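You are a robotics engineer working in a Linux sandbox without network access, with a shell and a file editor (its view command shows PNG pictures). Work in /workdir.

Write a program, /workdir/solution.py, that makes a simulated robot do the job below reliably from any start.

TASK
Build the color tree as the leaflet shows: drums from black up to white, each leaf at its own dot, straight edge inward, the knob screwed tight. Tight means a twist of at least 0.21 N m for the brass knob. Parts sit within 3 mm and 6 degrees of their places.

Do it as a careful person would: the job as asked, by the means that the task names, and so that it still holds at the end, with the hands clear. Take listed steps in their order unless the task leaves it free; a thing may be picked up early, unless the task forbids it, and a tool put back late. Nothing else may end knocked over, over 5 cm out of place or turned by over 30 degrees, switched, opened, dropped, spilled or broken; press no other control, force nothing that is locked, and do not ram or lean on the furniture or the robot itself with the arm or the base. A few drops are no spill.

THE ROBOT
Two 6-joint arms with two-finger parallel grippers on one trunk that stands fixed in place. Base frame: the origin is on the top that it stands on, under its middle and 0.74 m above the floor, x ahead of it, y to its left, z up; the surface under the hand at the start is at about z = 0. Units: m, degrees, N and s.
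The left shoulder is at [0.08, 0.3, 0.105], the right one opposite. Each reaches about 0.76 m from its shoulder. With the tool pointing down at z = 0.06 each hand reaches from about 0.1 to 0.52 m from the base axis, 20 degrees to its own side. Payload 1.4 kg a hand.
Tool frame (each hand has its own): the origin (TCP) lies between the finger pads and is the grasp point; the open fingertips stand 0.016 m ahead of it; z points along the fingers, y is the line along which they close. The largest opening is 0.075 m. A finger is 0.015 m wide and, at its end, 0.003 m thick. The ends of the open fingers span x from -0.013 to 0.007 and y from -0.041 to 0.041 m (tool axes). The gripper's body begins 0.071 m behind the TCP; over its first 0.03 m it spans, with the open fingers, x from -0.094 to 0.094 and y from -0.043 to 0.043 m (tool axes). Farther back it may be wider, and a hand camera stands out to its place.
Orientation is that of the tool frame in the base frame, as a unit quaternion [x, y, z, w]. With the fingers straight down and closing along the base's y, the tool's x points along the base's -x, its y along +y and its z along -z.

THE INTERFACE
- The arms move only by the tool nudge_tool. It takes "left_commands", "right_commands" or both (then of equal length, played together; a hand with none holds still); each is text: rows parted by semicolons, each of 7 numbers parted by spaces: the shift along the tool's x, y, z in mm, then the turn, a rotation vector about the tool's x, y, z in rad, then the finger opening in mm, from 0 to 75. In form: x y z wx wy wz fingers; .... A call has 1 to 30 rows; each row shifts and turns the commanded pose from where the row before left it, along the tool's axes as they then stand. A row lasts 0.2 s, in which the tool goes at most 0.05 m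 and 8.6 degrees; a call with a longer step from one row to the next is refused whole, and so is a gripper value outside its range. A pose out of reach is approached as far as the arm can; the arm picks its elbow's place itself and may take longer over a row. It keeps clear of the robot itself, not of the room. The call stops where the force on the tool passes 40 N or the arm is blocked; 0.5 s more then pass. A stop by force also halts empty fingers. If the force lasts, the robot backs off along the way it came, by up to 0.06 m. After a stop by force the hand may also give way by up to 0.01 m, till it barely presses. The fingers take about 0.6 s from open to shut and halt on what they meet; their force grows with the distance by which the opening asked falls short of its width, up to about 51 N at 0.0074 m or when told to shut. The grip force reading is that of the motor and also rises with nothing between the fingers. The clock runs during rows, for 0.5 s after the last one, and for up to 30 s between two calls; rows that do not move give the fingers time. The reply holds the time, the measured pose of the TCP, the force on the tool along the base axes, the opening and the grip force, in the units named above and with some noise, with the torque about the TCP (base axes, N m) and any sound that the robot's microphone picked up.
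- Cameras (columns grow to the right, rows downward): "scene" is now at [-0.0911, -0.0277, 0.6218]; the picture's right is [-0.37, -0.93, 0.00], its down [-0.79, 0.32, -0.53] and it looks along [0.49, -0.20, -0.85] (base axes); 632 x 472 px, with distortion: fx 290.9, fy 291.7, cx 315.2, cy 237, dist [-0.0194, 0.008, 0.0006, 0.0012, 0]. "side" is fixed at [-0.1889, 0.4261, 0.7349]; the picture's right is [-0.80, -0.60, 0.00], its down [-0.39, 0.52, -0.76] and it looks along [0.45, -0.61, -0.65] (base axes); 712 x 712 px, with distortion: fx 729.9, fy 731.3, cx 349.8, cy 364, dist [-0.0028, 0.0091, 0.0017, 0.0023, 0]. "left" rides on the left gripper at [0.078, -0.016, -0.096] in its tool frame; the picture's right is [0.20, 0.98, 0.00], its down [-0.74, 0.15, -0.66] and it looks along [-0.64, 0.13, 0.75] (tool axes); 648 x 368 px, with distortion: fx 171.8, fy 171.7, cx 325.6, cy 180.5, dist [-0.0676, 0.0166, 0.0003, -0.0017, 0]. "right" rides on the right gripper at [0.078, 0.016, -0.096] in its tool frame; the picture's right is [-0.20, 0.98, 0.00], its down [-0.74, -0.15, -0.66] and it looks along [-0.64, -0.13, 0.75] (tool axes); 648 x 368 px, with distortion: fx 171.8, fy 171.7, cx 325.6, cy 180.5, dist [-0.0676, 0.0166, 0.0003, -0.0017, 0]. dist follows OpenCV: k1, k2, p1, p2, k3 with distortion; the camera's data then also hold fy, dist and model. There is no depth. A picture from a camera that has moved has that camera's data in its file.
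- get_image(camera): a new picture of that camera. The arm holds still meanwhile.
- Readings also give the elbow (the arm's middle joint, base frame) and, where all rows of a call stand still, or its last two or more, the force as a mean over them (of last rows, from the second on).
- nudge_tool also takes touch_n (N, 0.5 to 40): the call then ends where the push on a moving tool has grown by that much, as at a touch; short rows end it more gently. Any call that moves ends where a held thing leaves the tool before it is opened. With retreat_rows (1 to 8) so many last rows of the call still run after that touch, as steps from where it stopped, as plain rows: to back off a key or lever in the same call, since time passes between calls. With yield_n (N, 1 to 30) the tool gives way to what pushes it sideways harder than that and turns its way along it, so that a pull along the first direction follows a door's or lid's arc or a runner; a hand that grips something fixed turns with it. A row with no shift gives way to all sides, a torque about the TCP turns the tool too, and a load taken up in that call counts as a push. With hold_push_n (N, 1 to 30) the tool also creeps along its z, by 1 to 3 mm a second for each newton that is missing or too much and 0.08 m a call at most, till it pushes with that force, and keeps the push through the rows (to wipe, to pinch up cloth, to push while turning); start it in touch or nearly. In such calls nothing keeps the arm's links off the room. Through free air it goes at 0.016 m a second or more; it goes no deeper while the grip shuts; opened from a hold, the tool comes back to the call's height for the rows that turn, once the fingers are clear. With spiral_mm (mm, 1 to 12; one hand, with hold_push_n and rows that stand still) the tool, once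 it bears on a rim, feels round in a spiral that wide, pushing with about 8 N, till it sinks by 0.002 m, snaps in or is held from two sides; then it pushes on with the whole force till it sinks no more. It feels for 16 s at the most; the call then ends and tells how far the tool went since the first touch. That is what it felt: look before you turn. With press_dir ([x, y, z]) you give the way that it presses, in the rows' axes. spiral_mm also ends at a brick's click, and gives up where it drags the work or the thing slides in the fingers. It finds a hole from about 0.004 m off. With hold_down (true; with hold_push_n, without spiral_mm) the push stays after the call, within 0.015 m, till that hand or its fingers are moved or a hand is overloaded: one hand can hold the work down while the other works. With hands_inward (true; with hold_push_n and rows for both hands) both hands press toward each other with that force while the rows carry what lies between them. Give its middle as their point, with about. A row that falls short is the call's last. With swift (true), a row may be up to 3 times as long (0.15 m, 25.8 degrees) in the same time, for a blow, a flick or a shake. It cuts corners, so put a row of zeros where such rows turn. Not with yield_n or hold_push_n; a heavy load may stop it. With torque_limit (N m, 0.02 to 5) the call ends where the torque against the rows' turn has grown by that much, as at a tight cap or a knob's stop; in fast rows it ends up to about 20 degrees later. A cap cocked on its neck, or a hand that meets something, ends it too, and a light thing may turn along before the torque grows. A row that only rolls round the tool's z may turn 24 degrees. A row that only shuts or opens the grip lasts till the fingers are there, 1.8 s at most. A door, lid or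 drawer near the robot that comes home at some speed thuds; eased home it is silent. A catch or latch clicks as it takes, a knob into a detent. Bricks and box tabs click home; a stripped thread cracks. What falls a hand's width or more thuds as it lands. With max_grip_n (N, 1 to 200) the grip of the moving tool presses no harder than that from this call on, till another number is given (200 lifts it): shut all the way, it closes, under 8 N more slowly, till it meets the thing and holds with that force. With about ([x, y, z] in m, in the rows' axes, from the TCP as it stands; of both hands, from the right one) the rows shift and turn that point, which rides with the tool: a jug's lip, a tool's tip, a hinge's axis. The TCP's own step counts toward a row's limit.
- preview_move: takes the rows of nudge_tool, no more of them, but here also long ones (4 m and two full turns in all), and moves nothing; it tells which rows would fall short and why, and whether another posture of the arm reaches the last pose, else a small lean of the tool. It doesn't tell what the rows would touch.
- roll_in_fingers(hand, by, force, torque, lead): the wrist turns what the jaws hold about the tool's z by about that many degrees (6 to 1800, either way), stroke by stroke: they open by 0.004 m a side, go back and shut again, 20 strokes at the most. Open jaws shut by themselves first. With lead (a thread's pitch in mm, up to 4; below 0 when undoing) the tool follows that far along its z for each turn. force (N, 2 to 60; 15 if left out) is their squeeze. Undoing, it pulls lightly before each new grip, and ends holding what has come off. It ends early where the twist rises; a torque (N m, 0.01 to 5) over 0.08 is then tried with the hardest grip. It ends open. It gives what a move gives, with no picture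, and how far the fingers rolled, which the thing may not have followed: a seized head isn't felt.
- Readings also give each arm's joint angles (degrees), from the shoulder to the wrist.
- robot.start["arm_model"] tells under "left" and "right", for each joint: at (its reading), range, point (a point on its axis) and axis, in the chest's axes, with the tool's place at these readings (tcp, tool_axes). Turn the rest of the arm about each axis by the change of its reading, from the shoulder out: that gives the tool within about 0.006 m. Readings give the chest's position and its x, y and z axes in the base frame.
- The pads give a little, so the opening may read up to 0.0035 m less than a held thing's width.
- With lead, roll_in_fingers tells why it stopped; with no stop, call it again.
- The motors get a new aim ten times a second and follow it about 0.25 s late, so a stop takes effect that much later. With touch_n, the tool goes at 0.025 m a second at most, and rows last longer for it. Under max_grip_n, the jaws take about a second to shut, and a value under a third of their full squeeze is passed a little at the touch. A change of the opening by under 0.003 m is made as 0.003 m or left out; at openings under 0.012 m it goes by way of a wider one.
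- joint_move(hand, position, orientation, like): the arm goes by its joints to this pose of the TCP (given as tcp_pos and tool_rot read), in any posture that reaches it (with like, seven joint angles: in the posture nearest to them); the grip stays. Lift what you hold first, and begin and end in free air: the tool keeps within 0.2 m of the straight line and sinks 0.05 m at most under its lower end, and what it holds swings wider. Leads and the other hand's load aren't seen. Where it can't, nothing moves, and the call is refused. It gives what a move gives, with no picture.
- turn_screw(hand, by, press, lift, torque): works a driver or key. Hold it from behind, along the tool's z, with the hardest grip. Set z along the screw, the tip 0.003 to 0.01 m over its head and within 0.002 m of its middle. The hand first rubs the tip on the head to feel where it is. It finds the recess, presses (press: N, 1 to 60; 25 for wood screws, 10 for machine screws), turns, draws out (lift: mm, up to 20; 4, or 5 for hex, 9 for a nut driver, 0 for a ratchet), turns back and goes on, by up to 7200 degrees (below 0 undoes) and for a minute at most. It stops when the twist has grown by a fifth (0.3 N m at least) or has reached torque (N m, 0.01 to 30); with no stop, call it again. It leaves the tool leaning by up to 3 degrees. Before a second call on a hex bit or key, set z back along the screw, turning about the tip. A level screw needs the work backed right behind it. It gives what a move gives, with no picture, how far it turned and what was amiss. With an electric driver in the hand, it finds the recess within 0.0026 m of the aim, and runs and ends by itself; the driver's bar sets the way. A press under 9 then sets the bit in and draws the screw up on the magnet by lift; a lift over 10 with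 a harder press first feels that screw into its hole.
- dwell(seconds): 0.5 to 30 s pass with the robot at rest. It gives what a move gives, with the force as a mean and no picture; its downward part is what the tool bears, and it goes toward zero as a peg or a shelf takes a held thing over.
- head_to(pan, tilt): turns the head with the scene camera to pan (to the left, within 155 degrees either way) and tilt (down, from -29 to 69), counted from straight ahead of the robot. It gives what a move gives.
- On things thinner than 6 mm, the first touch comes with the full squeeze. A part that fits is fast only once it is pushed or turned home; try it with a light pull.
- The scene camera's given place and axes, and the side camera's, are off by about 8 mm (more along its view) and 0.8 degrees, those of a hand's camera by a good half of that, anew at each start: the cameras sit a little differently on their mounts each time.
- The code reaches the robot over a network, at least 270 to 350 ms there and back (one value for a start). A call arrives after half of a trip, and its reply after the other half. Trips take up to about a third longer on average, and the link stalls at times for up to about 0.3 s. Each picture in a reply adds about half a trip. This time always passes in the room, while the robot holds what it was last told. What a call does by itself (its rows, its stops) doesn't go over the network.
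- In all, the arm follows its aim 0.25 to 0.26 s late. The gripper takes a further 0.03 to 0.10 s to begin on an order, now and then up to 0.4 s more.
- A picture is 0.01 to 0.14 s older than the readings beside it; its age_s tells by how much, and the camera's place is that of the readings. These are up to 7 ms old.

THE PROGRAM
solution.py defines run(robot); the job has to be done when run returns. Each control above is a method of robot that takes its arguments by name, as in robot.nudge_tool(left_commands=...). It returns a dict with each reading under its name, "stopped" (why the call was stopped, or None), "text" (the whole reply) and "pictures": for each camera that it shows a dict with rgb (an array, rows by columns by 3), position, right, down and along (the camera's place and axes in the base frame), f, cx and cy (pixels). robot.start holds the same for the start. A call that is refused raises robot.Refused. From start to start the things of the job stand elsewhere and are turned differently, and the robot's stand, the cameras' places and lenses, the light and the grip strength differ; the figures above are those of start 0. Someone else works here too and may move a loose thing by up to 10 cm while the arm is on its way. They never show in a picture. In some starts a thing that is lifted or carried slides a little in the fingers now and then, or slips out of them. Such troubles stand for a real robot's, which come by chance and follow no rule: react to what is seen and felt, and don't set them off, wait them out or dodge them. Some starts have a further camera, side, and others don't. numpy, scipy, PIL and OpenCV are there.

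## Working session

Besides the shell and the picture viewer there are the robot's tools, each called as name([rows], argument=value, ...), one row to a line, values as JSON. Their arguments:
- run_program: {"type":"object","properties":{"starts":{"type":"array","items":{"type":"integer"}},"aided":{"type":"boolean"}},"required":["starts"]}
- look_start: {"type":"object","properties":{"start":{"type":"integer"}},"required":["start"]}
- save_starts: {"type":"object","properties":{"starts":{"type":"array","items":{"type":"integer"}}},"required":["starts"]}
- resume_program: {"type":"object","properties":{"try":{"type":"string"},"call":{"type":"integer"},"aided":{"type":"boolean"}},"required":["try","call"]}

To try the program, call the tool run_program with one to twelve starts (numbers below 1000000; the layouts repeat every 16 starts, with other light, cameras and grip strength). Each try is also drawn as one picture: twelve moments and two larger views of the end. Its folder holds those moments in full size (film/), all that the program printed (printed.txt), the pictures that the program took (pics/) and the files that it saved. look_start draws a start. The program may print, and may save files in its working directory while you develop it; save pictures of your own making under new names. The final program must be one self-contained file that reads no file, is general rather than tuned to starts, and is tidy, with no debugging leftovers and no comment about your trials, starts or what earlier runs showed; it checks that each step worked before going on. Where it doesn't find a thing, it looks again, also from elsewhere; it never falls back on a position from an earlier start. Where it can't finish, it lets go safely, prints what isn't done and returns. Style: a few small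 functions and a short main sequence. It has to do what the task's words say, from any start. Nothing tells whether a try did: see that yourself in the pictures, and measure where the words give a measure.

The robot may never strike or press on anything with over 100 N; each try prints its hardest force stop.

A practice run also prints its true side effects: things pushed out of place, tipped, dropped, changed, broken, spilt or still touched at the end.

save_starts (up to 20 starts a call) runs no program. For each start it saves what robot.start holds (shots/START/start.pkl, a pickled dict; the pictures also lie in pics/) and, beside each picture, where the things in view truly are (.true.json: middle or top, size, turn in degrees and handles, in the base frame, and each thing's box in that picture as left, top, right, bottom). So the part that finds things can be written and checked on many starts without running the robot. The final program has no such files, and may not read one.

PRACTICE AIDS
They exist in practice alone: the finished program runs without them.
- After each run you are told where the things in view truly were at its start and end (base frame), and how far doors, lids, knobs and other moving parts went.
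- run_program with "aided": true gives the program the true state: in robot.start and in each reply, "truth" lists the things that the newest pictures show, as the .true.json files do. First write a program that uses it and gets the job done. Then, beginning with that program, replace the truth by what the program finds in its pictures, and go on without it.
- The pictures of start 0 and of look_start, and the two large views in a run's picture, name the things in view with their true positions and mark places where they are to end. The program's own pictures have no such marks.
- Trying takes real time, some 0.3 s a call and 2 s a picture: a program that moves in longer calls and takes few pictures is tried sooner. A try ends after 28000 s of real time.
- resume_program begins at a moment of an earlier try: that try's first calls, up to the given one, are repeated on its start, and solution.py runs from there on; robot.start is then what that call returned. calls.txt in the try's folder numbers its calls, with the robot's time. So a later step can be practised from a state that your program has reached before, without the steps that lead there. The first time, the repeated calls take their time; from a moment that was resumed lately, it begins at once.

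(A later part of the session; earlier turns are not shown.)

run_program(starts=[81,85,90,95,96,98,99,100,102,103,104,107], aided=true)

```text
start 81: the program ran to its end; ended at 1891 s after 735 calls; force stops 0; side effects: none; picture: runs/030_start81/film.png
truly, at the start (base frame, m): color tree foot middle [0.361, 0.021, 0.087], turned 168.0 degrees; black drum middle [0.231, -0.156, 0.016], turned 64.0 degrees; dark grey drum middle [0.227, 0.193, 0.014], turned -80.0 degrees; light grey drum middle [0.145, -0.219, 0.016], turned 146.0 degrees; white drum middle [0.188, 0.12, 0.015], turned -34.0 degrees; green hue leaf middle [0.386, 0.323, 0.075], turned 2.0 degrees; red hue leaf middle [0.387, 0.277, 0.076], turned 2.0 degrees; purple hue leaf middle [0.389, 0.231, 0.076], turned 2.0 degrees; yellow hue leaf middle [0.391, 0.185, 0.075], turned 2.0 degrees; blue hue leaf middle [0.472, -0.14, 0.076], turned -1.0 degrees; pink hue leaf middle [0.472, -0.185, 0.075], turned -1.0 degrees; orange hue leaf middle [0.471, -0.231, 0.075], turned -1.0 degrees; teal hue leaf middle [0.46, -0.283, 0.075], turned -1.0 degrees; top disc middle [0.256, 0.312, 0.007], turned 62.0 degrees; brass knob middle [0.313, -0.173, 0.009], turned -155.0 degrees; leaf holder middle [0.367, 0.253, 0.012], turned -88.0 degrees
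truly, at the end (base frame, m): color tree foot middle [0.35, 0.021, 0.087], turned -131.0 degrees; black drum middle [0.35, 0.021, 0.041], turned 152.0 degrees; dark grey drum middle [0.35, 0.021, 0.071], turned -59.0 degrees; light grey drum middle [0.35, 0.021, 0.101], turned -55.0 degrees; white drum middle [0.35, 0.021, 0.131], turned 1.0 degrees; green hue leaf middle [0.355, -0.045, 0.078], turned -86.0 degrees; red hue leaf middle [0.3, 0.064, 0.078], turned 139.0 degrees; purple hue leaf middle [0.393, 0.071, 0.078], turned 49.0 degrees; yellow hue leaf middle [0.307, -0.029, 0.078], turned -131.0 degrees; blue hue leaf middle [0.416, 0.026, 0.078], turned 4.0 degrees; pink hue leaf middle [0.345, 0.087, 0.078], turned 94.0 degrees; orange hue leaf middle [0.284, 0.016, 0.078], turned -176.0 degrees; teal hue leaf middle [0.392, -0.015, 0.078], turned -41.0 degrees; top disc middle [0.35, 0.021, 0.153], turned 105.0 degrees; brass knob middle [0.35, 0.021, 0.169], turned -72.0 degrees; leaf holder middle [0.367, 0.253, 0.012], turned -88.0 degrees
[179s c59] TROUBLE the dark grey drum is not where it was
[223s c79] aside light grey ('right', 0, np.int64(-15))
[1457s c566] tighten left 35 1.563 -90.000
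[1883s c720] tight 2166.144 0.000
[1890s c724] believed ye0.1 gr0.0 te0.1 bl0.4 pu0.2 pi0.4 re0.1 or0.6 retakes 0
[1890s c724] true ye0.4 gr0.4 te0.4 bl0.4 pu0.4 pi0.4 re0.4 or0.4 [0.041, 0.071, 0.101, 0.131, 0.153, 0.169]
The colour tree is built.

start 85: the program ran to its end; ended at 2048 s after 796 calls; force stops 0; side effects: none; picture: runs/030_start85/film.png
truly, at the start (base frame, m): color tree foot middle [0.412, -0.213, 0.087], turned 6.0 degrees; black drum middle [0.252, -0.422, 0.016], turned 137.0 degrees; dark grey drum middle [0.101, -0.044, 0.014], turned 120.0 degrees; light grey drum middle [0.185, -0.45, 0.016], turned 172.0 degrees; white drum middle [0.227, -0.179, 0.015], turned 14.0 degrees; green hue leaf middle [0.448, 0.109, 0.075], turned -11.0 degrees; red hue leaf middle [0.438, 0.064, 0.076], turned -11.0 degrees; purple hue leaf middle [0.43, 0.018, 0.076], turned -11.0 degrees; yellow hue leaf middle [0.421, -0.027, 0.075], turned -11.0 degrees; blue hue leaf middle [0.399, -0.387, 0.076], turned -7.0 degrees; pink hue leaf middle [0.394, -0.433, 0.075], turned -7.0 degrees; orange hue leaf middle [0.389, -0.479, 0.075], turned -7.0 degrees; teal hue leaf middle [0.373, -0.523, 0.075], turned -7.0 degrees; top disc middle [0.122, -0.181, 0.007], turned -138.0 degrees; brass knob middle [0.116, -0.474, 0.009], turned -137.0 degrees; leaf holder middle [0.413, 0.045, 0.012], turned -101.0 degrees
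truly, at the end (base frame, m): color tree foot middle [0.402, -0.207, 0.087], turned -151.0 degrees; black drum middle [0.402, -0.207, 0.041], turned 96.0 degrees; dark grey drum middle [0.402, -0.206, 0.071], turned -157.0 degrees; light grey drum middle [0.402, -0.206, 0.101], turned 169.0 degrees; white drum middle [0.402, -0.206, 0.131], turned 151.0 degrees; green hue leaf middle [0.384, -0.27, 0.078], turned -106.0 degrees; red hue leaf middle [0.37, -0.149, 0.078], turned 119.0 degrees; purple hue leaf middle [0.46, -0.175, 0.078], turned 29.0 degrees; yellow hue leaf middle [0.344, -0.238, 0.078], turned -151.0 degrees; blue hue leaf middle [0.465, -0.225, 0.078], turned -16.0 degrees; pink hue leaf middle [0.42, -0.143, 0.078], turned 74.0 degrees; orange hue leaf middle [0.339, -0.188, 0.078], turned 164.0 degrees; teal hue leaf middle [0.429, -0.255, 0.078], turned -61.0 degrees; top disc middle [0.402, -0.206, 0.153], turned 162.0 degrees; brass knob middle [0.402, -0.207, 0.169], turned -1.0 degrees; set square middle [0.069, 0.619, 0.187], turned 104.0 degrees
[462s c169]   ! right [] stopped in row 21 (right hand): the held thing left the tool; the comm
[1406s c538] retake pink 2.240
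[1448s c553] aside disc ('right', 53, np.int64(-20))
[1536s c591] TROUBLE the knob is not where it was
[1540s c594] aside knob ('right', -93, np.int64(-20))
[1620s c629] tighten right 25 59.536 -90.000
[2042s c780] tight 2151.042 0.010
[2048s c783] believed ye0.1 gr0.3 te0.3 bl0.3 pu0.1 pi0.3 re0.3 or0.4 retakes 1
[2048s c783] true ye1.0 gr0.5 te0.5 bl0.5 pu0.3 pi0.6 re0.3 or0.9 [0.041, 0.071, 0.101, 0.131, 0.153, 0.169]
The colour tree is built.

start 90: the program ran to its end; ended at 2003 s after 794 calls; force stops 0; side effects: none; picture: runs/030_start90/film.png
truly, at the start (base frame, m): color tree foot middle [0.24, -0.192, 0.087], turned -89.0 degrees; black drum middle [0.187, -0.469, 0.016], turned 73.0 degrees; dark grey drum middle [0.182, 0.069, 0.014], turned -104.0 degrees; light grey drum middle [0.255, -0.528, 0.016], turned -169.0 degrees; white drum middle [0.104, -0.016, 0.015], turned 113.0 degrees; green hue leaf middle [0.333, 0.138, 0.075], turned -11.0 degrees; red hue leaf middle [0.324, 0.093, 0.076], turned -11.0 degrees; purple hue leaf middle [0.315, 0.048, 0.076], turned -11.0 degrees; yellow hue leaf middle [0.306, 0.003, 0.075], turned -11.0 degrees; blue hue leaf middle [0.404, -0.348, 0.076], turned 1.0 degrees; pink hue leaf middle [0.405, -0.394, 0.075], turned 1.0 degrees; orange hue leaf middle [0.405, -0.44, 0.075], turned 1.0 degrees; teal hue leaf middle [0.396, -0.487, 0.075], turned 1.0 degrees; top disc middle [0.107, 0.163, 0.007], turned -59.0 degrees; brass knob middle [0.386, -0.561, 0.009], turned -95.0 degrees; leaf holder middle [0.299, 0.075, 0.012], turned -101.0 degrees
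truly, at the end (base frame, m): color tree foot middle [0.225, -0.184, 0.087], turned 153.0 degrees; black drum middle [0.225, -0.183, 0.041], turned 69.0 degrees; dark grey drum middle [0.225, -0.184, 0.071], turned 87.0 degrees; light grey drum middle [0.225, -0.184, 0.101], turned 153.0 degrees; white drum middle [0.225, -0.184, 0.131], turned 67.0 degrees; green hue leaf middle [0.162, -0.204, 0.078], turned -162.0 degrees; red hue leaf middle [0.254, -0.125, 0.078], turned 63.0 degrees; purple hue leaf middle [0.283, -0.213, 0.078], turned -26.0 degrees; yellow hue leaf middle [0.166, -0.154, 0.078], turned 153.0 degrees; blue hue leaf middle [0.245, -0.246, 0.078], turned -72.0 degrees; pink hue leaf middle [0.287, -0.163, 0.078], turned 18.0 degrees; orange hue leaf middle [0.204, -0.121, 0.078], turned 108.0 degrees; teal hue leaf middle [0.2, -0.233, 0.078], turned -117.0 degrees; top disc middle [0.225, -0.184, 0.153], turned -92.0 degrees; brass knob middle [0.225, -0.184, 0.169], turned 68.0 degrees; set square middle [0.069, 0.619, 0.187], turned 104.0 degrees
[1582s c627] tighten right 30 80.325 -90.000
[1996s c782] tight 2166.564 0.010
[2003s c786] believed ye0.1 gr0.4 te0.1 bl0.4 pu0.0 pi0.1 re1.6 or0.3 retakes 0
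[2003s c786] true ye0.2 gr0.5 te0.5 bl0.9 pu1.3 pi1.0 re1.0 or0.6 [0.041, 0.071, 0.101, 0.131, 0.153, 0.169]
The colour tree is built.

start 95: the program ran to its end; ended at 2165 s after 849 calls; force stops 0; side effects: none; picture: runs/030_start95/film.png
truly, at the start (base frame, m): color tree foot middle [0.249, -0.181, 0.087], turned -3.0 degrees; black drum middle [-0.049, -0.25, 0.016], turned -38.0 degrees; dark grey drum middle [0.113, 0.046, 0.014], turned -34.0 degrees; light grey drum middle [0.057, -0.464, 0.016], turned 16.0 degrees; white drum middle [0.039, -0.141, 0.015], turned 88.0 degrees; green hue leaf middle [0.336, 0.112, 0.075], turned -3.0 degrees; red hue leaf middle [0.333, 0.067, 0.076], turned -3.0 degrees; purple hue leaf middle [0.331, 0.021, 0.076], turned -3.0 degrees; yellow hue leaf middle [0.33, -0.025, 0.075], turned -3.0 degrees; blue hue leaf middle [0.296, -0.36, 0.076], turned -15.0 degrees; pink hue leaf middle [0.283, -0.405, 0.075], turned -15.0 degrees; orange hue leaf middle [0.271, -0.449, 0.075], turned -15.0 degrees; teal hue leaf middle [0.249, -0.491, 0.075], turned -15.0 degrees; top disc middle [0.073, 0.154, 0.007], turned -32.0 degrees; brass knob middle [-0.014, -0.423, 0.009], turned -84.0 degrees; leaf holder middle [0.257, -0.421, 0.012], turned -105.0 degrees
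truly, at the end (base frame, m): color tree foot middle [0.254, -0.187, 0.087], turned -162.0 degrees; black drum middle [0.254, -0.186, 0.042], turned -50.0 degrees; dark grey drum middle [0.254, -0.187, 0.071], turned -131.0 degrees; light grey drum middle [0.254, -0.187, 0.101], turned -51.0 degrees; white drum middle [0.254, -0.187, 0.131], turned -110.0 degrees; green hue leaf middle [0.224, -0.245, 0.078], turned -117.0 degrees; red hue leaf middle [0.234, -0.124, 0.078], turned 108.0 degrees; purple hue leaf middle [0.317, -0.167, 0.078], turned 18.0 degrees; yellow hue leaf middle [0.191, -0.207, 0.078], turned -162.0 degrees; blue hue leaf middle [0.313, -0.217, 0.078], turned -27.0 degrees; pink hue leaf middle [0.284, -0.128, 0.078], turned 63.0 degrees; orange hue leaf middle [0.196, -0.156, 0.078], turned 153.0 degrees; teal hue leaf middle [0.271, -0.239, 0.078], turned -72.0 degrees; top disc middle [0.254, -0.186, 0.153], turned 17.0 degrees; brass knob middle [0.254, -0.187, 0.169], turned 122.0 degrees; leaf holder middle [0.257, -0.421, 0.012], turned -105.0 degrees
[1226s c469] retake yellow 2.852
[1544s c595] aside disc ('left', -66, np.int64(-10))
[1602s c620]   ! right [] stopped in row 4 (right hand): the held thing left the tool; the comma
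[1608s c621] TROUBLE the disc slipped out of the fingers
[1630s c631] TROUBLE the disc is not in its place
[1678s c649] missed rod disc [   1.6    0.8  170.7   -0.9   -0.3 -165.1]
[1751s c680] tighten right 20 76.430 -90.000
[2159s c828] tight 2139.018 0.000
[2165s c831] believed ye0.3 gr0.0 te0.1 bl0.4 pu0.5 pi0.2 re0.7 or0.7 retakes 1
[2165s c831] true ye0.5 gr0.8 te0.8 bl0.2 pu0.5 pi0.2 re0.5 or1.3 [0.042, 0.071, 0.101, 0.131, 0.153, 0.169]
The colour tree is built.

start 96: the program ran to its end; ended at 2239 s after 883 calls; force stops 0; side effects: none; picture: runs/030_start96/film.png
truly, at the start (base frame, m): color tree foot middle [0.284, -0.171, 0.087], turned 177.0 degrees; black drum middle [0.264, -0.345, 0.016], turned 128.0 degrees; dark grey drum middle [0.125, 0.059, 0.014], turned 165.0 degrees; light grey drum middle [0.25, -0.424, 0.016], turned 37.0 degrees; white drum middle [0.23, -0.03, 0.015], turned 175.0 degrees; green hue leaf middle [0.425, 0.122, 0.075], turned 24.0 degrees; red hue leaf middle [0.444, 0.08, 0.076], turned 24.0 degrees; purple hue leaf middle [0.463, 0.039, 0.076], turned 24.0 degrees; yellow hue leaf middle [0.482, -0.003, 0.075], turned 24.0 degrees; blue hue leaf middle [0.376, -0.348, 0.076], turned 35.0 degrees; pink hue leaf middle [0.403, -0.386, 0.075], turned 35.0 degrees; orange hue leaf middle [0.43, -0.423, 0.075], turned 35.0 degrees; teal hue leaf middle [0.448, -0.467, 0.075], turned 35.0 degrees; top disc middle [0.238, 0.185, 0.007], turned -54.0 degrees; brass knob middle [0.296, -0.579, 0.009], turned 91.0 degrees; leaf holder middle [0.434, 0.051, 0.012], turned -66.0 degrees
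truly, at the end (base frame, m): color tree foot middle [0.278, -0.174, 0.087], turned -164.0 degrees; black drum middle [0.278, -0.174, 0.041], turned -143.0 degrees; dark grey drum middle [0.278, -0.174, 0.071], turned -118.0 degrees; light grey drum middle [0.278, -0.175, 0.101], turned 126.0 degrees; white drum middle [0.278, -0.174, 0.131], turned 134.0 degrees; green hue leaf middle [0.246, -0.232, 0.078], turned -119.0 degrees; red hue leaf middle [0.26, -0.111, 0.078], turned 106.0 degrees; purple hue leaf middle [0.341, -0.156, 0.078], turned 16.0 degrees; yellow hue leaf middle [0.214, -0.192, 0.078], turned -164.0 degrees; blue hue leaf middle [0.335, -0.206, 0.078], turned -29.0 degrees; pink hue leaf middle [0.31, -0.117, 0.078], turned 61.0 degrees; orange hue leaf middle [0.22, -0.142, 0.078], turned 151.0 degrees; teal hue leaf middle [0.292, -0.228, 0.078], turned -74.0 degrees; top disc middle [0.278, -0.174, 0.153], turned -40.0 degrees; brass knob middle [0.278, -0.174, 0.169], turned -100.0 degrees; set square middle [0.069, 0.619, 0.187], turned 104.0 degrees
[949s c366] TROUBLE the left arm cannot get there
[1494s c583] missed rod disc [   1.6   -0.5  171.3   -1.1   -0.3 -166.9]
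[1509s c589] missed rod disc [   0.8    0.2  171.5   -0.5   -0.1 -167.1]
[1523s c595] missed rod disc [   2.3   -0.   171.5   -0.9    0.7 -167.3]
[1538s c601] missed rod disc [   2.1    0.3  171.6   -1.1    0.  -166.8]
[1553s c607] missed rod disc [   1.8    0.9  171.6   -1.6   -0.3 -166.8]
[1567s c613] missed rod disc [   1.3    0.9  171.6   -0.6   -0.7 -166.9]
[1570s c614] TROUBLE the disc does not go onto the rod
[1587s c621] missed rod disc [   0.8    0.7  171.5   -1.2    0.1 -167.2]
[1601s c627] missed rod disc [   1.1   -0.3  171.3   -0.7    0.1 -166.6]
[1616s c633] missed rod disc [   1.4   -0.2  171.5   -0.9    0.5 -167.1]
[1630s c639] missed rod disc [   2.2    0.4  171.5   -1.5    0.  -166.9]
[1645s c645] missed rod disc [   1.8    0.6  171.3   -1.5   -0.3 -166.9]
[1660s c651] missed rod disc [   1.1    0.6  171.4   -1.    -0.6 -166.6]
[1663s c652] TROUBLE the disc does not go onto the rod
[1679s c659] missed rod disc [   0.8   -0.2  171.5   -1.1   -0.2 -167.1]
[1694s c665] missed rod disc [   1.    -0.3  171.1   -0.4    0.1 -166.7]
[1708s c671] missed rod disc [   1.5   -0.6  171.2   -0.8    0.5 -167. ]
[1723s c677] missed rod disc [   2.6    0.9  171.2   -1.1    0.5 -167.1]
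[1737s c683] missed rod disc [   1.7    1.   171.6   -1.1   -0.5 -166.9]
[1752s c689] missed rod disc [   1.1    1.2  171.1   -1.2   -0.3 -167. ]
[1755s c690] TROUBLE the disc does not go onto the rod
[1826s c722] tighten right 25 76.152 -90.000
[2233s c872] tight 2150.805 -0.010
[2238s c875] believed ye0.2 gr0.7 te0.0 bl0.3 pu0.5 pi0.2 re0.2 or0.0 retakes 0
[2238s c875] true ye0.6 gr0.3 te1.5 bl0.7 pu0.5 pi0.7 re0.5 or0.3 [0.041, 0.071, 0.101, 0.131, 0.153, 0.169]
The colour tree is built.

start 98: the program did not end by itself; ended at 14 s after 6 calls; force stops 0; side effects: none; picture: runs/030_start98/film.png
truly, at the start (base frame, m): color tree foot middle [0.401, -0.156, 0.087], turned 179.0 degrees; black drum middle [0.2, -0.158, 0.016], turned -107.0 degrees; dark grey drum middle [0.168, 0.097, 0.014], turned 144.0 degrees; light grey drum middle [0.24, -0.275, 0.016], turned -3.0 degrees; white drum middle [0.2, -0.039, 0.015], turned -178.0 degrees; green hue leaf middle [0.401, 0.142, 0.075], turned 8.0 degrees; red hue leaf middle [0.408, 0.096, 0.076], turned 8.0 degrees; purple hue leaf middle [0.414, 0.051, 0.076], turned 8.0 degrees; yellow hue leaf middle [0.421, 0.005, 0.075], turned 8.0 degrees; blue hue leaf middle [0.378, -0.362, 0.076], turned -2.0 degrees; pink hue leaf middle [0.376, -0.408, 0.075], turned -2.0 degrees; orange hue leaf middle [0.374, -0.454, 0.075], turned -2.0 degrees; teal hue leaf middle [0.361, -0.499, 0.075], turned -2.0 degrees; top disc middle [0.177, 0.209, 0.007], turned 155.0 degrees; brass knob middle [0.219, -0.423, 0.009], turned -82.0 degrees; leaf holder middle [0.39, 0.071, 0.012], turned -82.0 degrees
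truly, at the end (base frame, m): color tree foot middle [0.401, -0.156, 0.087], turned 179.0 degrees; black drum middle [0.2, -0.158, 0.016], turned -107.0 degrees; dark grey drum middle [0.168, 0.097, 0.014], turned 144.0 degrees; light grey drum middle [0.24, -0.275, 0.016], turned -3.0 degrees; white drum middle [0.2, -0.039, 0.015], turned -178.0 degrees; green hue leaf middle [0.401, 0.142, 0.075], turned 8.0 degrees; red hue leaf middle [0.408, 0.096, 0.076], turned 8.0 degrees; purple hue leaf middle [0.414, 0.051, 0.076], turned 8.0 degrees; yellow hue leaf middle [0.421, 0.005, 0.075], turned 8.0 degrees; blue hue leaf middle [0.378, -0.362, 0.076], turned -2.0 degrees; pink hue leaf middle [0.376, -0.408, 0.075], turned -2.0 degrees; orange hue leaf middle [0.374, -0.454, 0.075], turned -2.0 degrees; teal hue leaf middle [0.361, -0.499, 0.075], turned -2.0 degrees; top disc middle [0.177, 0.209, 0.007], turned 155.0 degrees; brass knob middle [0.219, -0.423, 0.009], turned -82.0 degrees; set square middle [0.069, 0.669, 0.187], turned 104.0 degrees

start 99: the program ran to its end; ended at 2158 s after 860 calls; force stops 0; side effects: none; picture: runs/030_start99/film.png
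truly, at the start (base frame, m): color tree foot middle [0.281, -0.037, 0.087], turned -70.0 degrees; black drum middle [0.018, -0.141, 0.016], turned 93.0 degrees; dark grey drum middle [0.017, 0.156, 0.014], turned 24.0 degrees; light grey drum middle [0.096, -0.165, 0.016], turned -121.0 degrees; white drum middle [0.101, 0.003, 0.015], turned 148.0 degrees; green hue leaf middle [0.335, 0.286, 0.075], turned 7.0 degrees; red hue leaf middle [0.34, 0.24, 0.076], turned 7.0 degrees; purple hue leaf middle [0.345, 0.201, 0.076], turned 7.0 degrees; yellow hue leaf middle [0.35, 0.155, 0.075], turned 7.0 degrees; blue hue leaf middle [0.346, -0.257, 0.076], turned 30.0 degrees; pink hue leaf middle [0.369, -0.297, 0.075], turned 30.0 degrees; orange hue leaf middle [0.391, -0.337, 0.075], turned 30.0 degrees; teal hue leaf middle [0.405, -0.382, 0.075], turned 30.0 degrees; top disc middle [0.215, 0.293, 0.007], turned -141.0 degrees; brass knob middle [0.152, -0.342, 0.009], turned -82.0 degrees; leaf holder middle [0.321, 0.221, 0.012], turned -83.0 degrees
truly, at the end (base frame, m): color tree foot middle [0.276, -0.041, 0.087], turned -179.0 degrees; black drum middle [0.276, -0.041, 0.041], turned 14.0 degrees; dark grey drum middle [0.276, -0.041, 0.071], turned -87.0 degrees; light grey drum middle [0.276, -0.041, 0.101], turned 178.0 degrees; white drum middle [0.276, -0.041, 0.131], turned 128.0 degrees; green hue leaf middle [0.23, -0.088, 0.078], turned -134.0 degrees; red hue leaf middle [0.275, 0.025, 0.078], turned 91.0 degrees; purple hue leaf middle [0.342, -0.04, 0.078], turned 1.0 degrees; yellow hue leaf middle [0.21, -0.042, 0.078], turned -179.0 degrees; blue hue leaf middle [0.323, -0.086, 0.078], turned -44.0 degrees; pink hue leaf middle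 [0.322, 0.007, 0.078], turned 46.0 degrees; orange hue leaf middle [0.229, 0.005, 0.078], turned 136.0 degrees; teal hue leaf middle [0.277, -0.096, 0.078], turned -89.0 degrees; top disc middle [0.276, -0.041, 0.153], turned 87.0 degrees; brass knob middle [0.276, -0.041, 0.169], turned 162.0 degrees; leaf holder middle [0.321, 0.221, 0.012], turned -83.0 degrees
[200s c62] aside black ('left', -124, np.int64(25))
[289s c98] aside dark grey ('left', -77, np.int64(10))
[930s c360] TROUBLE the right arm cannot get there
[1247s c484] TROUBLE the red leaf missed its slot
[1628s c637] aside knob ('right', 42, np.int64(-20))
[1640s c642] TROUBLE the right arm cannot get there
[1644s c644] aside knob ('right', -41, np.int64(-25))
[1721s c675] missed rod knob [   0.4   -0.9  171.    -0.8   -0.6 -132.9]
[1742s c685] tighten right 25 95.559 -90.000
[2151s c834] tight 2147.438 -0.010
[2157s c837] believed ye0.6 gr0.4 te0.4 bl0.2 pu0.6 pi0.0 re0.1 or0.0 retakes 0
[2157s c837] true ye0.2 gr0.5 te0.5 bl1.0 pu0.2 pi0.5 re0.2 or0.5 [0.041, 0.071, 0.101, 0.131, 0.153, 0.169]
The colour tree is built.

start 100: the program ran to its end; ended at 1799 s after 734 calls; force stops 0; side effects: none; picture: runs/030_start100/film.png
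truly, at the start (base frame, m): color tree foot middle [0.375, -0.037, 0.087], turned -177.0 degrees; black drum middle [0.198, -0.189, 0.016], turned -34.0 degrees; dark grey drum middle [0.266, 0.145, 0.014], turned -94.0 degrees; light grey drum middle [0.265, -0.23, 0.016], turned 171.0 degrees; white drum middle [0.189, 0.09, 0.015], turned 33.0 degrees; green hue leaf middle [0.48, 0.256, 0.075], turned -12.0 degrees; red hue leaf middle [0.471, 0.211, 0.076], turned -12.0 degrees; purple hue leaf middle [0.461, 0.166, 0.076], turned -12.0 degrees; yellow hue leaf middle [0.452, 0.121, 0.075], turned -12.0 degrees; blue hue leaf middle [0.457, -0.226, 0.076], turned -23.0 degrees; pink hue leaf middle [0.44, -0.269, 0.075], turned -23.0 degrees; orange hue leaf middle [0.422, -0.311, 0.075], turned -23.0 degrees; teal hue leaf middle [0.394, -0.349, 0.075], turned -23.0 degrees; top disc middle [0.255, 0.34, 0.007], turned -93.0 degrees; brass knob middle [0.203, -0.331, 0.009], turned -13.0 degrees; leaf holder middle [0.445, 0.192, 0.012], turned -102.0 degrees
truly, at the end (base frame, m): color tree foot middle [0.356, -0.05, 0.087], turned -136.0 degrees; black drum middle [0.357, -0.05, 0.042], turned 43.0 degrees; dark grey drum middle [0.357, -0.05, 0.071], turned -85.0 degrees; light grey drum middle [0.357, -0.05, 0.101], turned -126.0 degrees; white drum middle [0.356, -0.051, 0.132], turned 41.0 degrees; green hue leaf middle [0.356, -0.116, 0.078], turned -91.0 degrees; red hue leaf middle [0.31, -0.003, 0.078], turned 134.0 degrees; purple hue leaf middle [0.403, -0.004, 0.078], turned 44.0 degrees; yellow hue leaf middle [0.309, -0.096, 0.078], turned -136.0 degrees; blue hue leaf middle [0.422, -0.051, 0.078], turned -1.0 degrees; pink hue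 leaf middle [0.357, 0.016, 0.078], turned 89.0 degrees; orange hue leaf middle [0.29, -0.05, 0.078], turned 180.0 degrees; teal hue leaf middle [0.395, -0.09, 0.078], turned -46.0 degrees; top disc middle [0.357, -0.05, 0.153], turned -76.0 degrees; brass knob middle [0.283, -0.196, 0.009], turned -91.0 degrees; leaf holder middle [0.411, -0.281, 0.012], turned -113.0 degrees
[1362s c544]   ! right [] stopped in row 5 (right hand): the held thing left the tool; the comma
[1362s c544] TROUBLE the knob slipped out of the fingers
[1399s c561] missed rod knob [  0.7   0.3 171.7   1.3  -0.3 174.7]
[1414s c567] missed rod knob [  0.2  -0.5 171.8   0.8   0.2 174.7]
[1429s c573] missed rod knob [  0.2  -0.  171.7   1.1  -0.4 174.5]
[1443s c579] missed rod knob [  0.7  -0.3 171.7   1.6  -0.3 174.6]
[1458s c585] missed rod knob [  1.7   1.1 171.3   1.1  -0.  174.5]
[1472s c591] missed rod knob [  0.5   0.8 171.3   1.2   0.2 174.5]
[1476s c592] TROUBLE the knob does not go onto the rod
[1490s c598] missed rod knob [  0.4   0.7 171.9   1.1  -0.5 174.4]
[1505s c604] missed rod knob [  0.3   0.  171.8   0.5  -0.1 174.8]
[1520s c610] missed rod knob [  0.3  -0.5 171.7   1.4  -0.6 174.6]
[1534s c616] missed rod knob [  0.8  -0.6 171.5   1.5  -0.2 174.5]
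[1549s c622] missed rod knob [  1.6   0.4 171.6   1.6   0.2 174.8]
[1563s c628] missed rod knob [  0.8   0.7 171.5   1.1   0.1 174.8]
[1566s c629] TROUBLE the knob does not go onto the rod
[1579s c633] TROUBLE the knob has to be taken another way
[1614s c648] missed rod knob [  1.4   0.6 171.7   1.1  -0.2 174.5]
[1628s c654] missed rod knob [ -0.7   0.2 171.8   1.    0.2 174.7]
[1643s c660] missed rod knob [ -0.1  -1.2 171.5   0.9  -0.3 174.7]
[1658s c666] missed rod knob [  1.2  -1.  171.4   1.3  -0.4 174.6]
[1672s c672] missed rod knob [  0.8   0.4 171.5   1.7   0.2 174.7]
[1687s c678] missed rod knob [  0.4   1.2 171.5   0.8   0.1 174.8]
[1690s c679] TROUBLE the knob does not go onto the rod
[1705s c685] missed rod knob [  0.7  -0.3 171.6   1.1   0.  172.2]
[1720s c691] missed rod knob [  0.1   0.7 171.6   1.    0.1 172. ]
[1734s c697] missed rod knob [  0.1  -0.5 171.7   1.2  -0.3 172.2]
[1749s c703] missed rod knob [  0.6  -0.2 171.5   1.3   0.1 172.1]
[1763s c709] missed rod knob [  0.6   0.9 171.3   1.4   0.3 172.2]
[1778s c715] missed rod knob [  0.3   0.  171.5   1.    0.4 172.3]
[1781s c716] TROUBLE the knob does not go onto the rod
Giving up: the knob does not go onto the rod
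[1798s c722] believed ye0.6 gr1.2 te0.1 bl0.2 pu0.0 pi0.2 re0.2 or0.5 retakes 0
[1798s c722] true ye0.5 gr1.2 te0.5 bl0.2 pu0.5 pi0.2 re0.5 or1.2 [0.042, 0.071, 0.101, 0.132, 0.153, 0.009]
Not done: the knob is not in its place; the knob is not tight

start 102: the program ran to its end; ended at 1826 s after 748 calls; force stops 0; side effects: none; picture: runs/030_start102/film.png
truly, at the start (base frame, m): color tree foot middle [0.414, -0.006, 0.087], turned 179.0 degrees; black drum middle [0.168, -0.127, 0.016], turned 113.0 degrees; dark grey drum middle [0.254, 0.148, 0.014], turned -54.0 degrees; light grey drum middle [0.194, -0.25, 0.016], turned -49.0 degrees; white drum middle [0.173, 0.108, 0.015], turned -77.0 degrees; green hue leaf middle [0.453, 0.345, 0.075], turned -15.0 degrees; red hue leaf middle [0.441, 0.301, 0.076], turned -15.0 degrees; purple hue leaf middle [0.429, 0.256, 0.076], turned -15.0 degrees; yellow hue leaf middle [0.418, 0.212, 0.075], turned -15.0 degrees; blue hue leaf middle [0.311, -0.211, 0.076], turned 8.0 degrees; pink hue leaf middle [0.318, -0.256, 0.075], turned 8.0 degrees; orange hue leaf middle [0.324, -0.298, 0.075], turned 8.0 degrees; teal hue leaf middle [0.32, -0.348, 0.075], turned 8.0 degrees; top disc middle [0.294, 0.379, 0.007], turned 65.0 degrees; brass knob middle [0.141, -0.324, 0.009], turned 60.0 degrees; leaf holder middle [0.3, -0.282, 0.012], turned -82.0 degrees
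truly, at the end (base frame, m): color tree foot middle [0.39, -0.012, 0.087], turned -100.0 degrees; black drum middle [0.39, -0.013, 0.041], turned -130.0 degrees; dark grey drum middle [0.39, -0.012, 0.071], turned 53.0 degrees; light grey drum middle [0.39, -0.012, 0.101], turned 79.0 degrees; white drum middle [0.39, -0.013, 0.131], turned -29.0 degrees; green hue leaf middle [0.428, -0.067, 0.078], turned -55.0 degrees; red hue leaf middle [0.325, -0.001, 0.078], turned 170.0 degrees; purple hue leaf middle [0.402, 0.052, 0.078], turned 80.0 degrees; yellow hue leaf middle [0.379, -0.077, 0.078], turned -100.0 degrees; blue hue leaf middle [0.444, 0.025, 0.078], turned 35.0 degrees; pink hue leaf middle [0.353, 0.042, 0.078], turned 125.0 degrees; orange hue leaf middle [0.336, -0.05, 0.078], turned -145.0 degrees; teal hue leaf middle [0.445, -0.022, 0.078], turned -10.0 degrees; top disc middle [0.39, -0.012, 0.153], turned 155.0 degrees; brass knob middle [0.39, -0.012, 0.169], turned -41.0 degrees; leaf holder middle [0.3, -0.282, 0.012], turned -82.0 degrees
[679s c270] retake green 3.259
[1337s c541] aside knob ('right', -38, np.int64(-35))
[1414s c575] tighten right 30 86.452 -90.000
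[1819s c727] tight 2156.681 0.030
[1825s c730] believed ye0.1 gr0.3 te0.5 bl0.3 pu0.1 pi0.2 re0.0 or0.7 retakes 1
[1825s c730] true ye0.5 gr0.9 te0.5 bl0.9 pu1.1 pi0.9 re0.5 or0.2 [0.041, 0.071, 0.101, 0.131, 0.153, 0.169]
The colour tree is built.

start 103: the program ran to its end; ended at 1848 s after 737 calls; force stops 0; side effects: none; picture: runs/030_start103/film.png
truly, at the start (base frame, m): color tree foot middle [0.294, -0.16, 0.087], turned -176.0 degrees; black drum middle [0.294, -0.411, 0.016], turned 91.0 degrees; dark grey drum middle [0.255, 0.068, 0.014], turned 175.0 degrees; light grey drum middle [0.282, -0.307, 0.016], turned -97.0 degrees; white drum middle [0.184, -0.009, 0.015], turned 32.0 degrees; green hue leaf middle [0.415, 0.155, 0.075], turned 16.0 degrees; red hue leaf middle [0.427, 0.111, 0.076], turned 16.0 degrees; purple hue leaf middle [0.44, 0.067, 0.076], turned 16.0 degrees; yellow hue leaf middle [0.453, 0.023, 0.075], turned 16.0 degrees; blue hue leaf middle [0.423, -0.348, 0.076], turned 14.0 degrees; pink hue leaf middle [0.434, -0.392, 0.075], turned 14.0 degrees; orange hue leaf middle [0.445, -0.437, 0.075], turned 14.0 degrees; teal hue leaf middle [0.446, -0.484, 0.075], turned 14.0 degrees; top disc middle [0.223, 0.202, 0.007], turned -86.0 degrees; brass knob middle [0.14, -0.479, 0.009], turned -39.0 degrees; leaf holder middle [0.413, 0.083, 0.012], turned -74.0 degrees
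truly, at the end (base frame, m): color tree foot middle [0.279, -0.168, 0.087], turned -161.0 degrees; black drum middle [0.279, -0.169, 0.041], turned 171.0 degrees; dark grey drum middle [0.279, -0.168, 0.071], turned 157.0 degrees; light grey drum middle [0.279, -0.168, 0.101], turned -120.0 degrees; white drum middle [0.278, -0.168, 0.131], turned 7.0 degrees; green hue leaf middle [0.25, -0.228, 0.078], turned -116.0 degrees; red hue leaf middle [0.257, -0.106, 0.078], turned 109.0 degrees; purple hue leaf middle [0.341, -0.146, 0.078], turned 19.0 degrees; yellow hue leaf middle [0.217, -0.19, 0.078], turned -161.0 degrees; blue hue leaf middle [0.338, -0.197, 0.078], turned -26.0 degrees; pink hue leaf middle [0.307, -0.109, 0.078], turned 65.0 degrees; orange hue leaf middle [0.219, -0.14, 0.078], turned 154.0 degrees; teal hue leaf middle [0.297, -0.22, 0.078], turned -71.0 degrees; top disc middle [0.278, -0.168, 0.153], turned -88.0 degrees; brass knob middle [0.279, -0.168, 0.169], turned 147.0 degrees; leaf holder middle [0.419, -0.42, 0.012], turned -76.0 degrees
[1430s c570] tighten right 25 76.606 -90.000
[1841s c725] tight 2167.991 0.020
[1847s c729] believed ye0.0 gr0.5 te0.0 bl0.1 pu0.2 pi0.6 re0.5 or0.1 retakes 0
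[1847s c729] true ye0.7 gr0.7 te0.5 bl0.3 pu0.7 pi1.0 re0.7 or1.2 [0.041, 0.071, 0.101, 0.131, 0.153, 0.169]
The colour tree is built.

start 104: the program ran to its end; ended at 1961 s after 784 calls; force stops 0; side effects: none; picture: runs/030_start104/film.png
truly, at the start (base frame, m): color tree foot middle [0.253, -0.093, 0.087], turned 5.0 degrees; black drum middle [0.226, -0.294, 0.016], turned -97.0 degrees; dark grey drum middle [0.134, 0.123, 0.014], turned -153.0 degrees; light grey drum middle [0.197, -0.416, 0.016], turned 57.0 degrees; white drum middle [0.175, 0.056, 0.015], turned -156.0 degrees; green hue leaf middle [0.496, 0.23, 0.075], turned -19.0 degrees; red hue leaf middle [0.481, 0.186, 0.076], turned -19.0 degrees; purple hue leaf middle [0.466, 0.143, 0.076], turned -19.0 degrees; yellow hue leaf middle [0.452, 0.099, 0.075], turned -19.0 degrees; blue hue leaf middle [0.447, -0.296, 0.076], turned -18.0 degrees; pink hue leaf middle [0.433, -0.34, 0.075], turned -18.0 degrees; orange hue leaf middle [0.419, -0.384, 0.075], turned -18.0 degrees; teal hue leaf middle [0.395, -0.424, 0.075], turned -18.0 degrees; top disc middle [0.188, 0.318, 0.007], turned -63.0 degrees; brass knob middle [0.229, -0.48, 0.009], turned 23.0 degrees; leaf holder middle [0.454, 0.171, 0.012], turned -109.0 degrees
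truly, at the end (base frame, m): color tree foot middle [0.247, -0.092, 0.087], turned -74.0 degrees; black drum middle [0.247, -0.092, 0.041], turned -62.0 degrees; dark grey drum middle [0.247, -0.092, 0.071], turned 74.0 degrees; light grey drum middle [0.247, -0.092, 0.101], turned 132.0 degrees; white drum middle [0.247, -0.092, 0.131], turned 99.0 degrees; green hue leaf middle [0.305, -0.125, 0.078], turned -29.0 degrees; red hue leaf middle [0.184, -0.11, 0.078], turned -164.0 degrees; purple hue leaf middle [0.23, -0.029, 0.078], turned 106.0 degrees; yellow hue leaf middle [0.265, -0.156, 0.078], turned -74.0 degrees; blue hue leaf middle [0.279, -0.035, 0.078], turned 61.0 degrees; pink hue leaf middle [0.19, -0.06, 0.078], turned 151.0 degrees; orange hue leaf middle [0.215, -0.15, 0.078], turned -119.0 degrees; teal hue leaf middle [0.301, -0.077, 0.078], turned 16.0 degrees; top disc middle [0.247, -0.093, 0.153], turned -98.0 degrees; brass knob middle [0.247, -0.092, 0.169], turned -152.0 degrees; leaf holder middle [0.406, -0.355, 0.012], turned -108.0 degrees
[1400s c556] TROUBLE the right arm cannot get there
[1415s c562] aside disc ('left', 30, np.int64(-25))
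[1545s c619] tighten right 20 93.137 -90.000
[1954s c770] tight 2167.257 -0.010
[1960s c773] believed ye0.2 gr0.2 te0.4 bl0.0 pu0.3 pi0.7 re0.3 or0.2 retakes 0
[1960s c773] true ye0.6 gr1.0 te0.7 bl0.7 pu1.3 pi0.7 re0.5 or0.3 [0.041, 0.071, 0.101, 0.131, 0.153, 0.169]
The colour tree is built.

start 107: the program ran to its end; ended at 1893 s after 749 calls; force stops 0; side effects: none; picture: runs/030_start107/film.png
truly, at the start (base frame, m): color tree foot middle [0.378, -0.003, 0.087], turned 93.0 degrees; black drum middle [0.194, -0.059, 0.016], turned 69.0 degrees; dark grey drum middle [0.292, 0.279, 0.014], turned 94.0 degrees; light grey drum middle [0.319, -0.239, 0.016], turned 0.0 degrees; white drum middle [0.218, 0.191, 0.015], turned 28.0 degrees; green hue leaf middle [0.411, 0.29, 0.075], turned 0.0 degrees; red hue leaf middle [0.411, 0.238, 0.076], turned 0.0 degrees; purple hue leaf middle [0.41, 0.198, 0.076], turned 0.0 degrees; yellow hue leaf middle [0.41, 0.152, 0.075], turned 0.0 degrees; blue hue leaf middle [0.447, -0.175, 0.076], turned 12.0 degrees; pink hue leaf middle [0.457, -0.22, 0.075], turned 12.0 degrees; orange hue leaf middle [0.468, -0.27, 0.075], turned 12.0 degrees; teal hue leaf middle [0.466, -0.311, 0.075], turned 13.0 degrees; top disc middle [0.191, 0.32, 0.007], turned -102.0 degrees; brass knob middle [0.355, -0.404, 0.009], turned -149.0 degrees; leaf holder middle [0.441, -0.247, 0.012], turned -78.0 degrees
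truly, at the end (base frame, m): color tree foot middle [0.368, -0.013, 0.087], turned -130.0 degrees; black drum middle [0.368, -0.014, 0.041], turned -127.0 degrees; dark grey drum middle [0.368, -0.014, 0.071], turned 171.0 degrees; light grey drum middle [0.368, -0.013, 0.101], turned 165.0 degrees; white drum middle [0.368, -0.013, 0.131], turned 135.0 degrees; green hue leaf middle [0.374, -0.079, 0.078], turned -85.0 degrees; red hue leaf middle [0.318, 0.029, 0.078], turned 140.0 degrees; purple hue leaf middle [0.411, 0.037, 0.078], turned 50.0 degrees; yellow hue leaf middle [0.326, -0.064, 0.078], turned -130.0 degrees; blue hue leaf middle [0.434, -0.008, 0.078], turned 5.0 degrees; pink hue leaf middle [0.363, 0.052, 0.078], turned 95.0 degrees; orange hue leaf middle [0.302, -0.019, 0.078], turned -175.0 degrees; teal hue leaf middle [0.41, -0.049, 0.078], turned -40.0 degrees; top disc middle [0.369, -0.014, 0.153], turned -62.0 degrees; brass knob middle [0.368, -0.013, 0.169], turned 2.0 degrees; leaf holder middle [0.389, 0.221, 0.012], turned -90.0 degrees
[1333s c523] TROUBLE the right arm cannot get there
[1350s c529] aside disc ('left', 39, np.int64(-20))
[1476s c585] tighten right 30 87.862 -90.000
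[1887s c735] tight 2149.332 0.020
[1892s c738] believed ye0.1 gr0.5 te0.2 bl0.1 pu0.4 pi0.8 re0.5 or0.9 retakes 0
[1892s c738] true ye0.6 gr0.4 te0.6 bl0.8 pu0.8 pi1.1 re0.7 or0.4 [0.041, 0.071, 0.101, 0.131, 0.153, 0.169]
The colour tree is built.
```

```bash
cd /workdir; ls -la runs/030_start98 | head -20; cat runs/030_start98/printed.txt | tail; cat runs/030_start98/calls.txt | tail -8 | cut -c1-200; dmesg 2>/dev/null | tail -5; free -m; cat /sys/fs/cgroup/memory.events 2>/dev/null; cat /sys/fs/cgroup/memory.peak 2>/dev/null; pgrep -af smoke | head
```

```text
total 1316
drwxr-xr-x   4 agent agent    4096 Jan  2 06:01 .
drwxr-xr-x 116 agent agent    4096 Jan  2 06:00 ..
-rw-r--r--   1 agent agent     113 Jan  1  1970 calls.txt
drwxr-xr-x   2 agent agent    4096 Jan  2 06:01 film
-rw-r--r--   1 agent agent 1206457 Jan  1  1970 film.png
drwxr-xr-x   2 agent agent    4096 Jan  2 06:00 pics
-rw-r--r--   1 agent agent       0 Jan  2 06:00 printed.txt
-rw-r--r--   1 agent agent  115013 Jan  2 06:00 solution.py
1 2.0 s nudge_tool
2 5.6 s nudge_tool
3 8.3 s nudge_tool
4 11.7 s nudge_tool
5 13.1 s head_to
6 13.4 s get_image
               total        used        free      shared  buff/cache   available
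Mem:            3984         309        3731          13         136        3675
Swap:              0           0           0
```

```bash
cd /workdir; grep -c "^layout" /tmp/fuzz.txt; grep -c "is built" /tmp/fuzz.txt; awk '/^moved|TROUBLE|Giving|Trace|Error/{b=b"\n"$0} /^layout/{ if (b ~ /Giving|Error/) print b"\n"$0; b=""}' /tmp/fuzz.txt | uniq | cut -c1-140 | grep -v TROUBLE | head -90
```

```text
64
61

moved foot [ 0.28 -0.17] [ 0.34 -0.13]
moved light grey [ 0.25 -0.42] [ 0.21 -0.46]
moved white [ 0.23 -0.03] [0.26 0.05]
Giving up: no arm can set the yellow leaf
layout 16 robot time 782 cpu 29

moved foot [ 0.29 -0.16] [ 0.31 -0.1 ]
moved disc [0.22 0.2 ] [0.2  0.11]
moved knob [ 0.14 -0.48] [ 0.21 -0.45]
Giving up: no arm can set the yellow leaf
layout 55 robot time 782 cpu 29

moved foot [ 0.18 -0.05] [ 0.28 -0.06]
moved light grey [ 0.31 -0.32] [ 0.34 -0.24]
moved knob [ 0.18 -0.43] [ 0.14 -0.5 ]
Giving up: no arm can set the yellow leaf
layout 61 robot time 796 cpu 35
```

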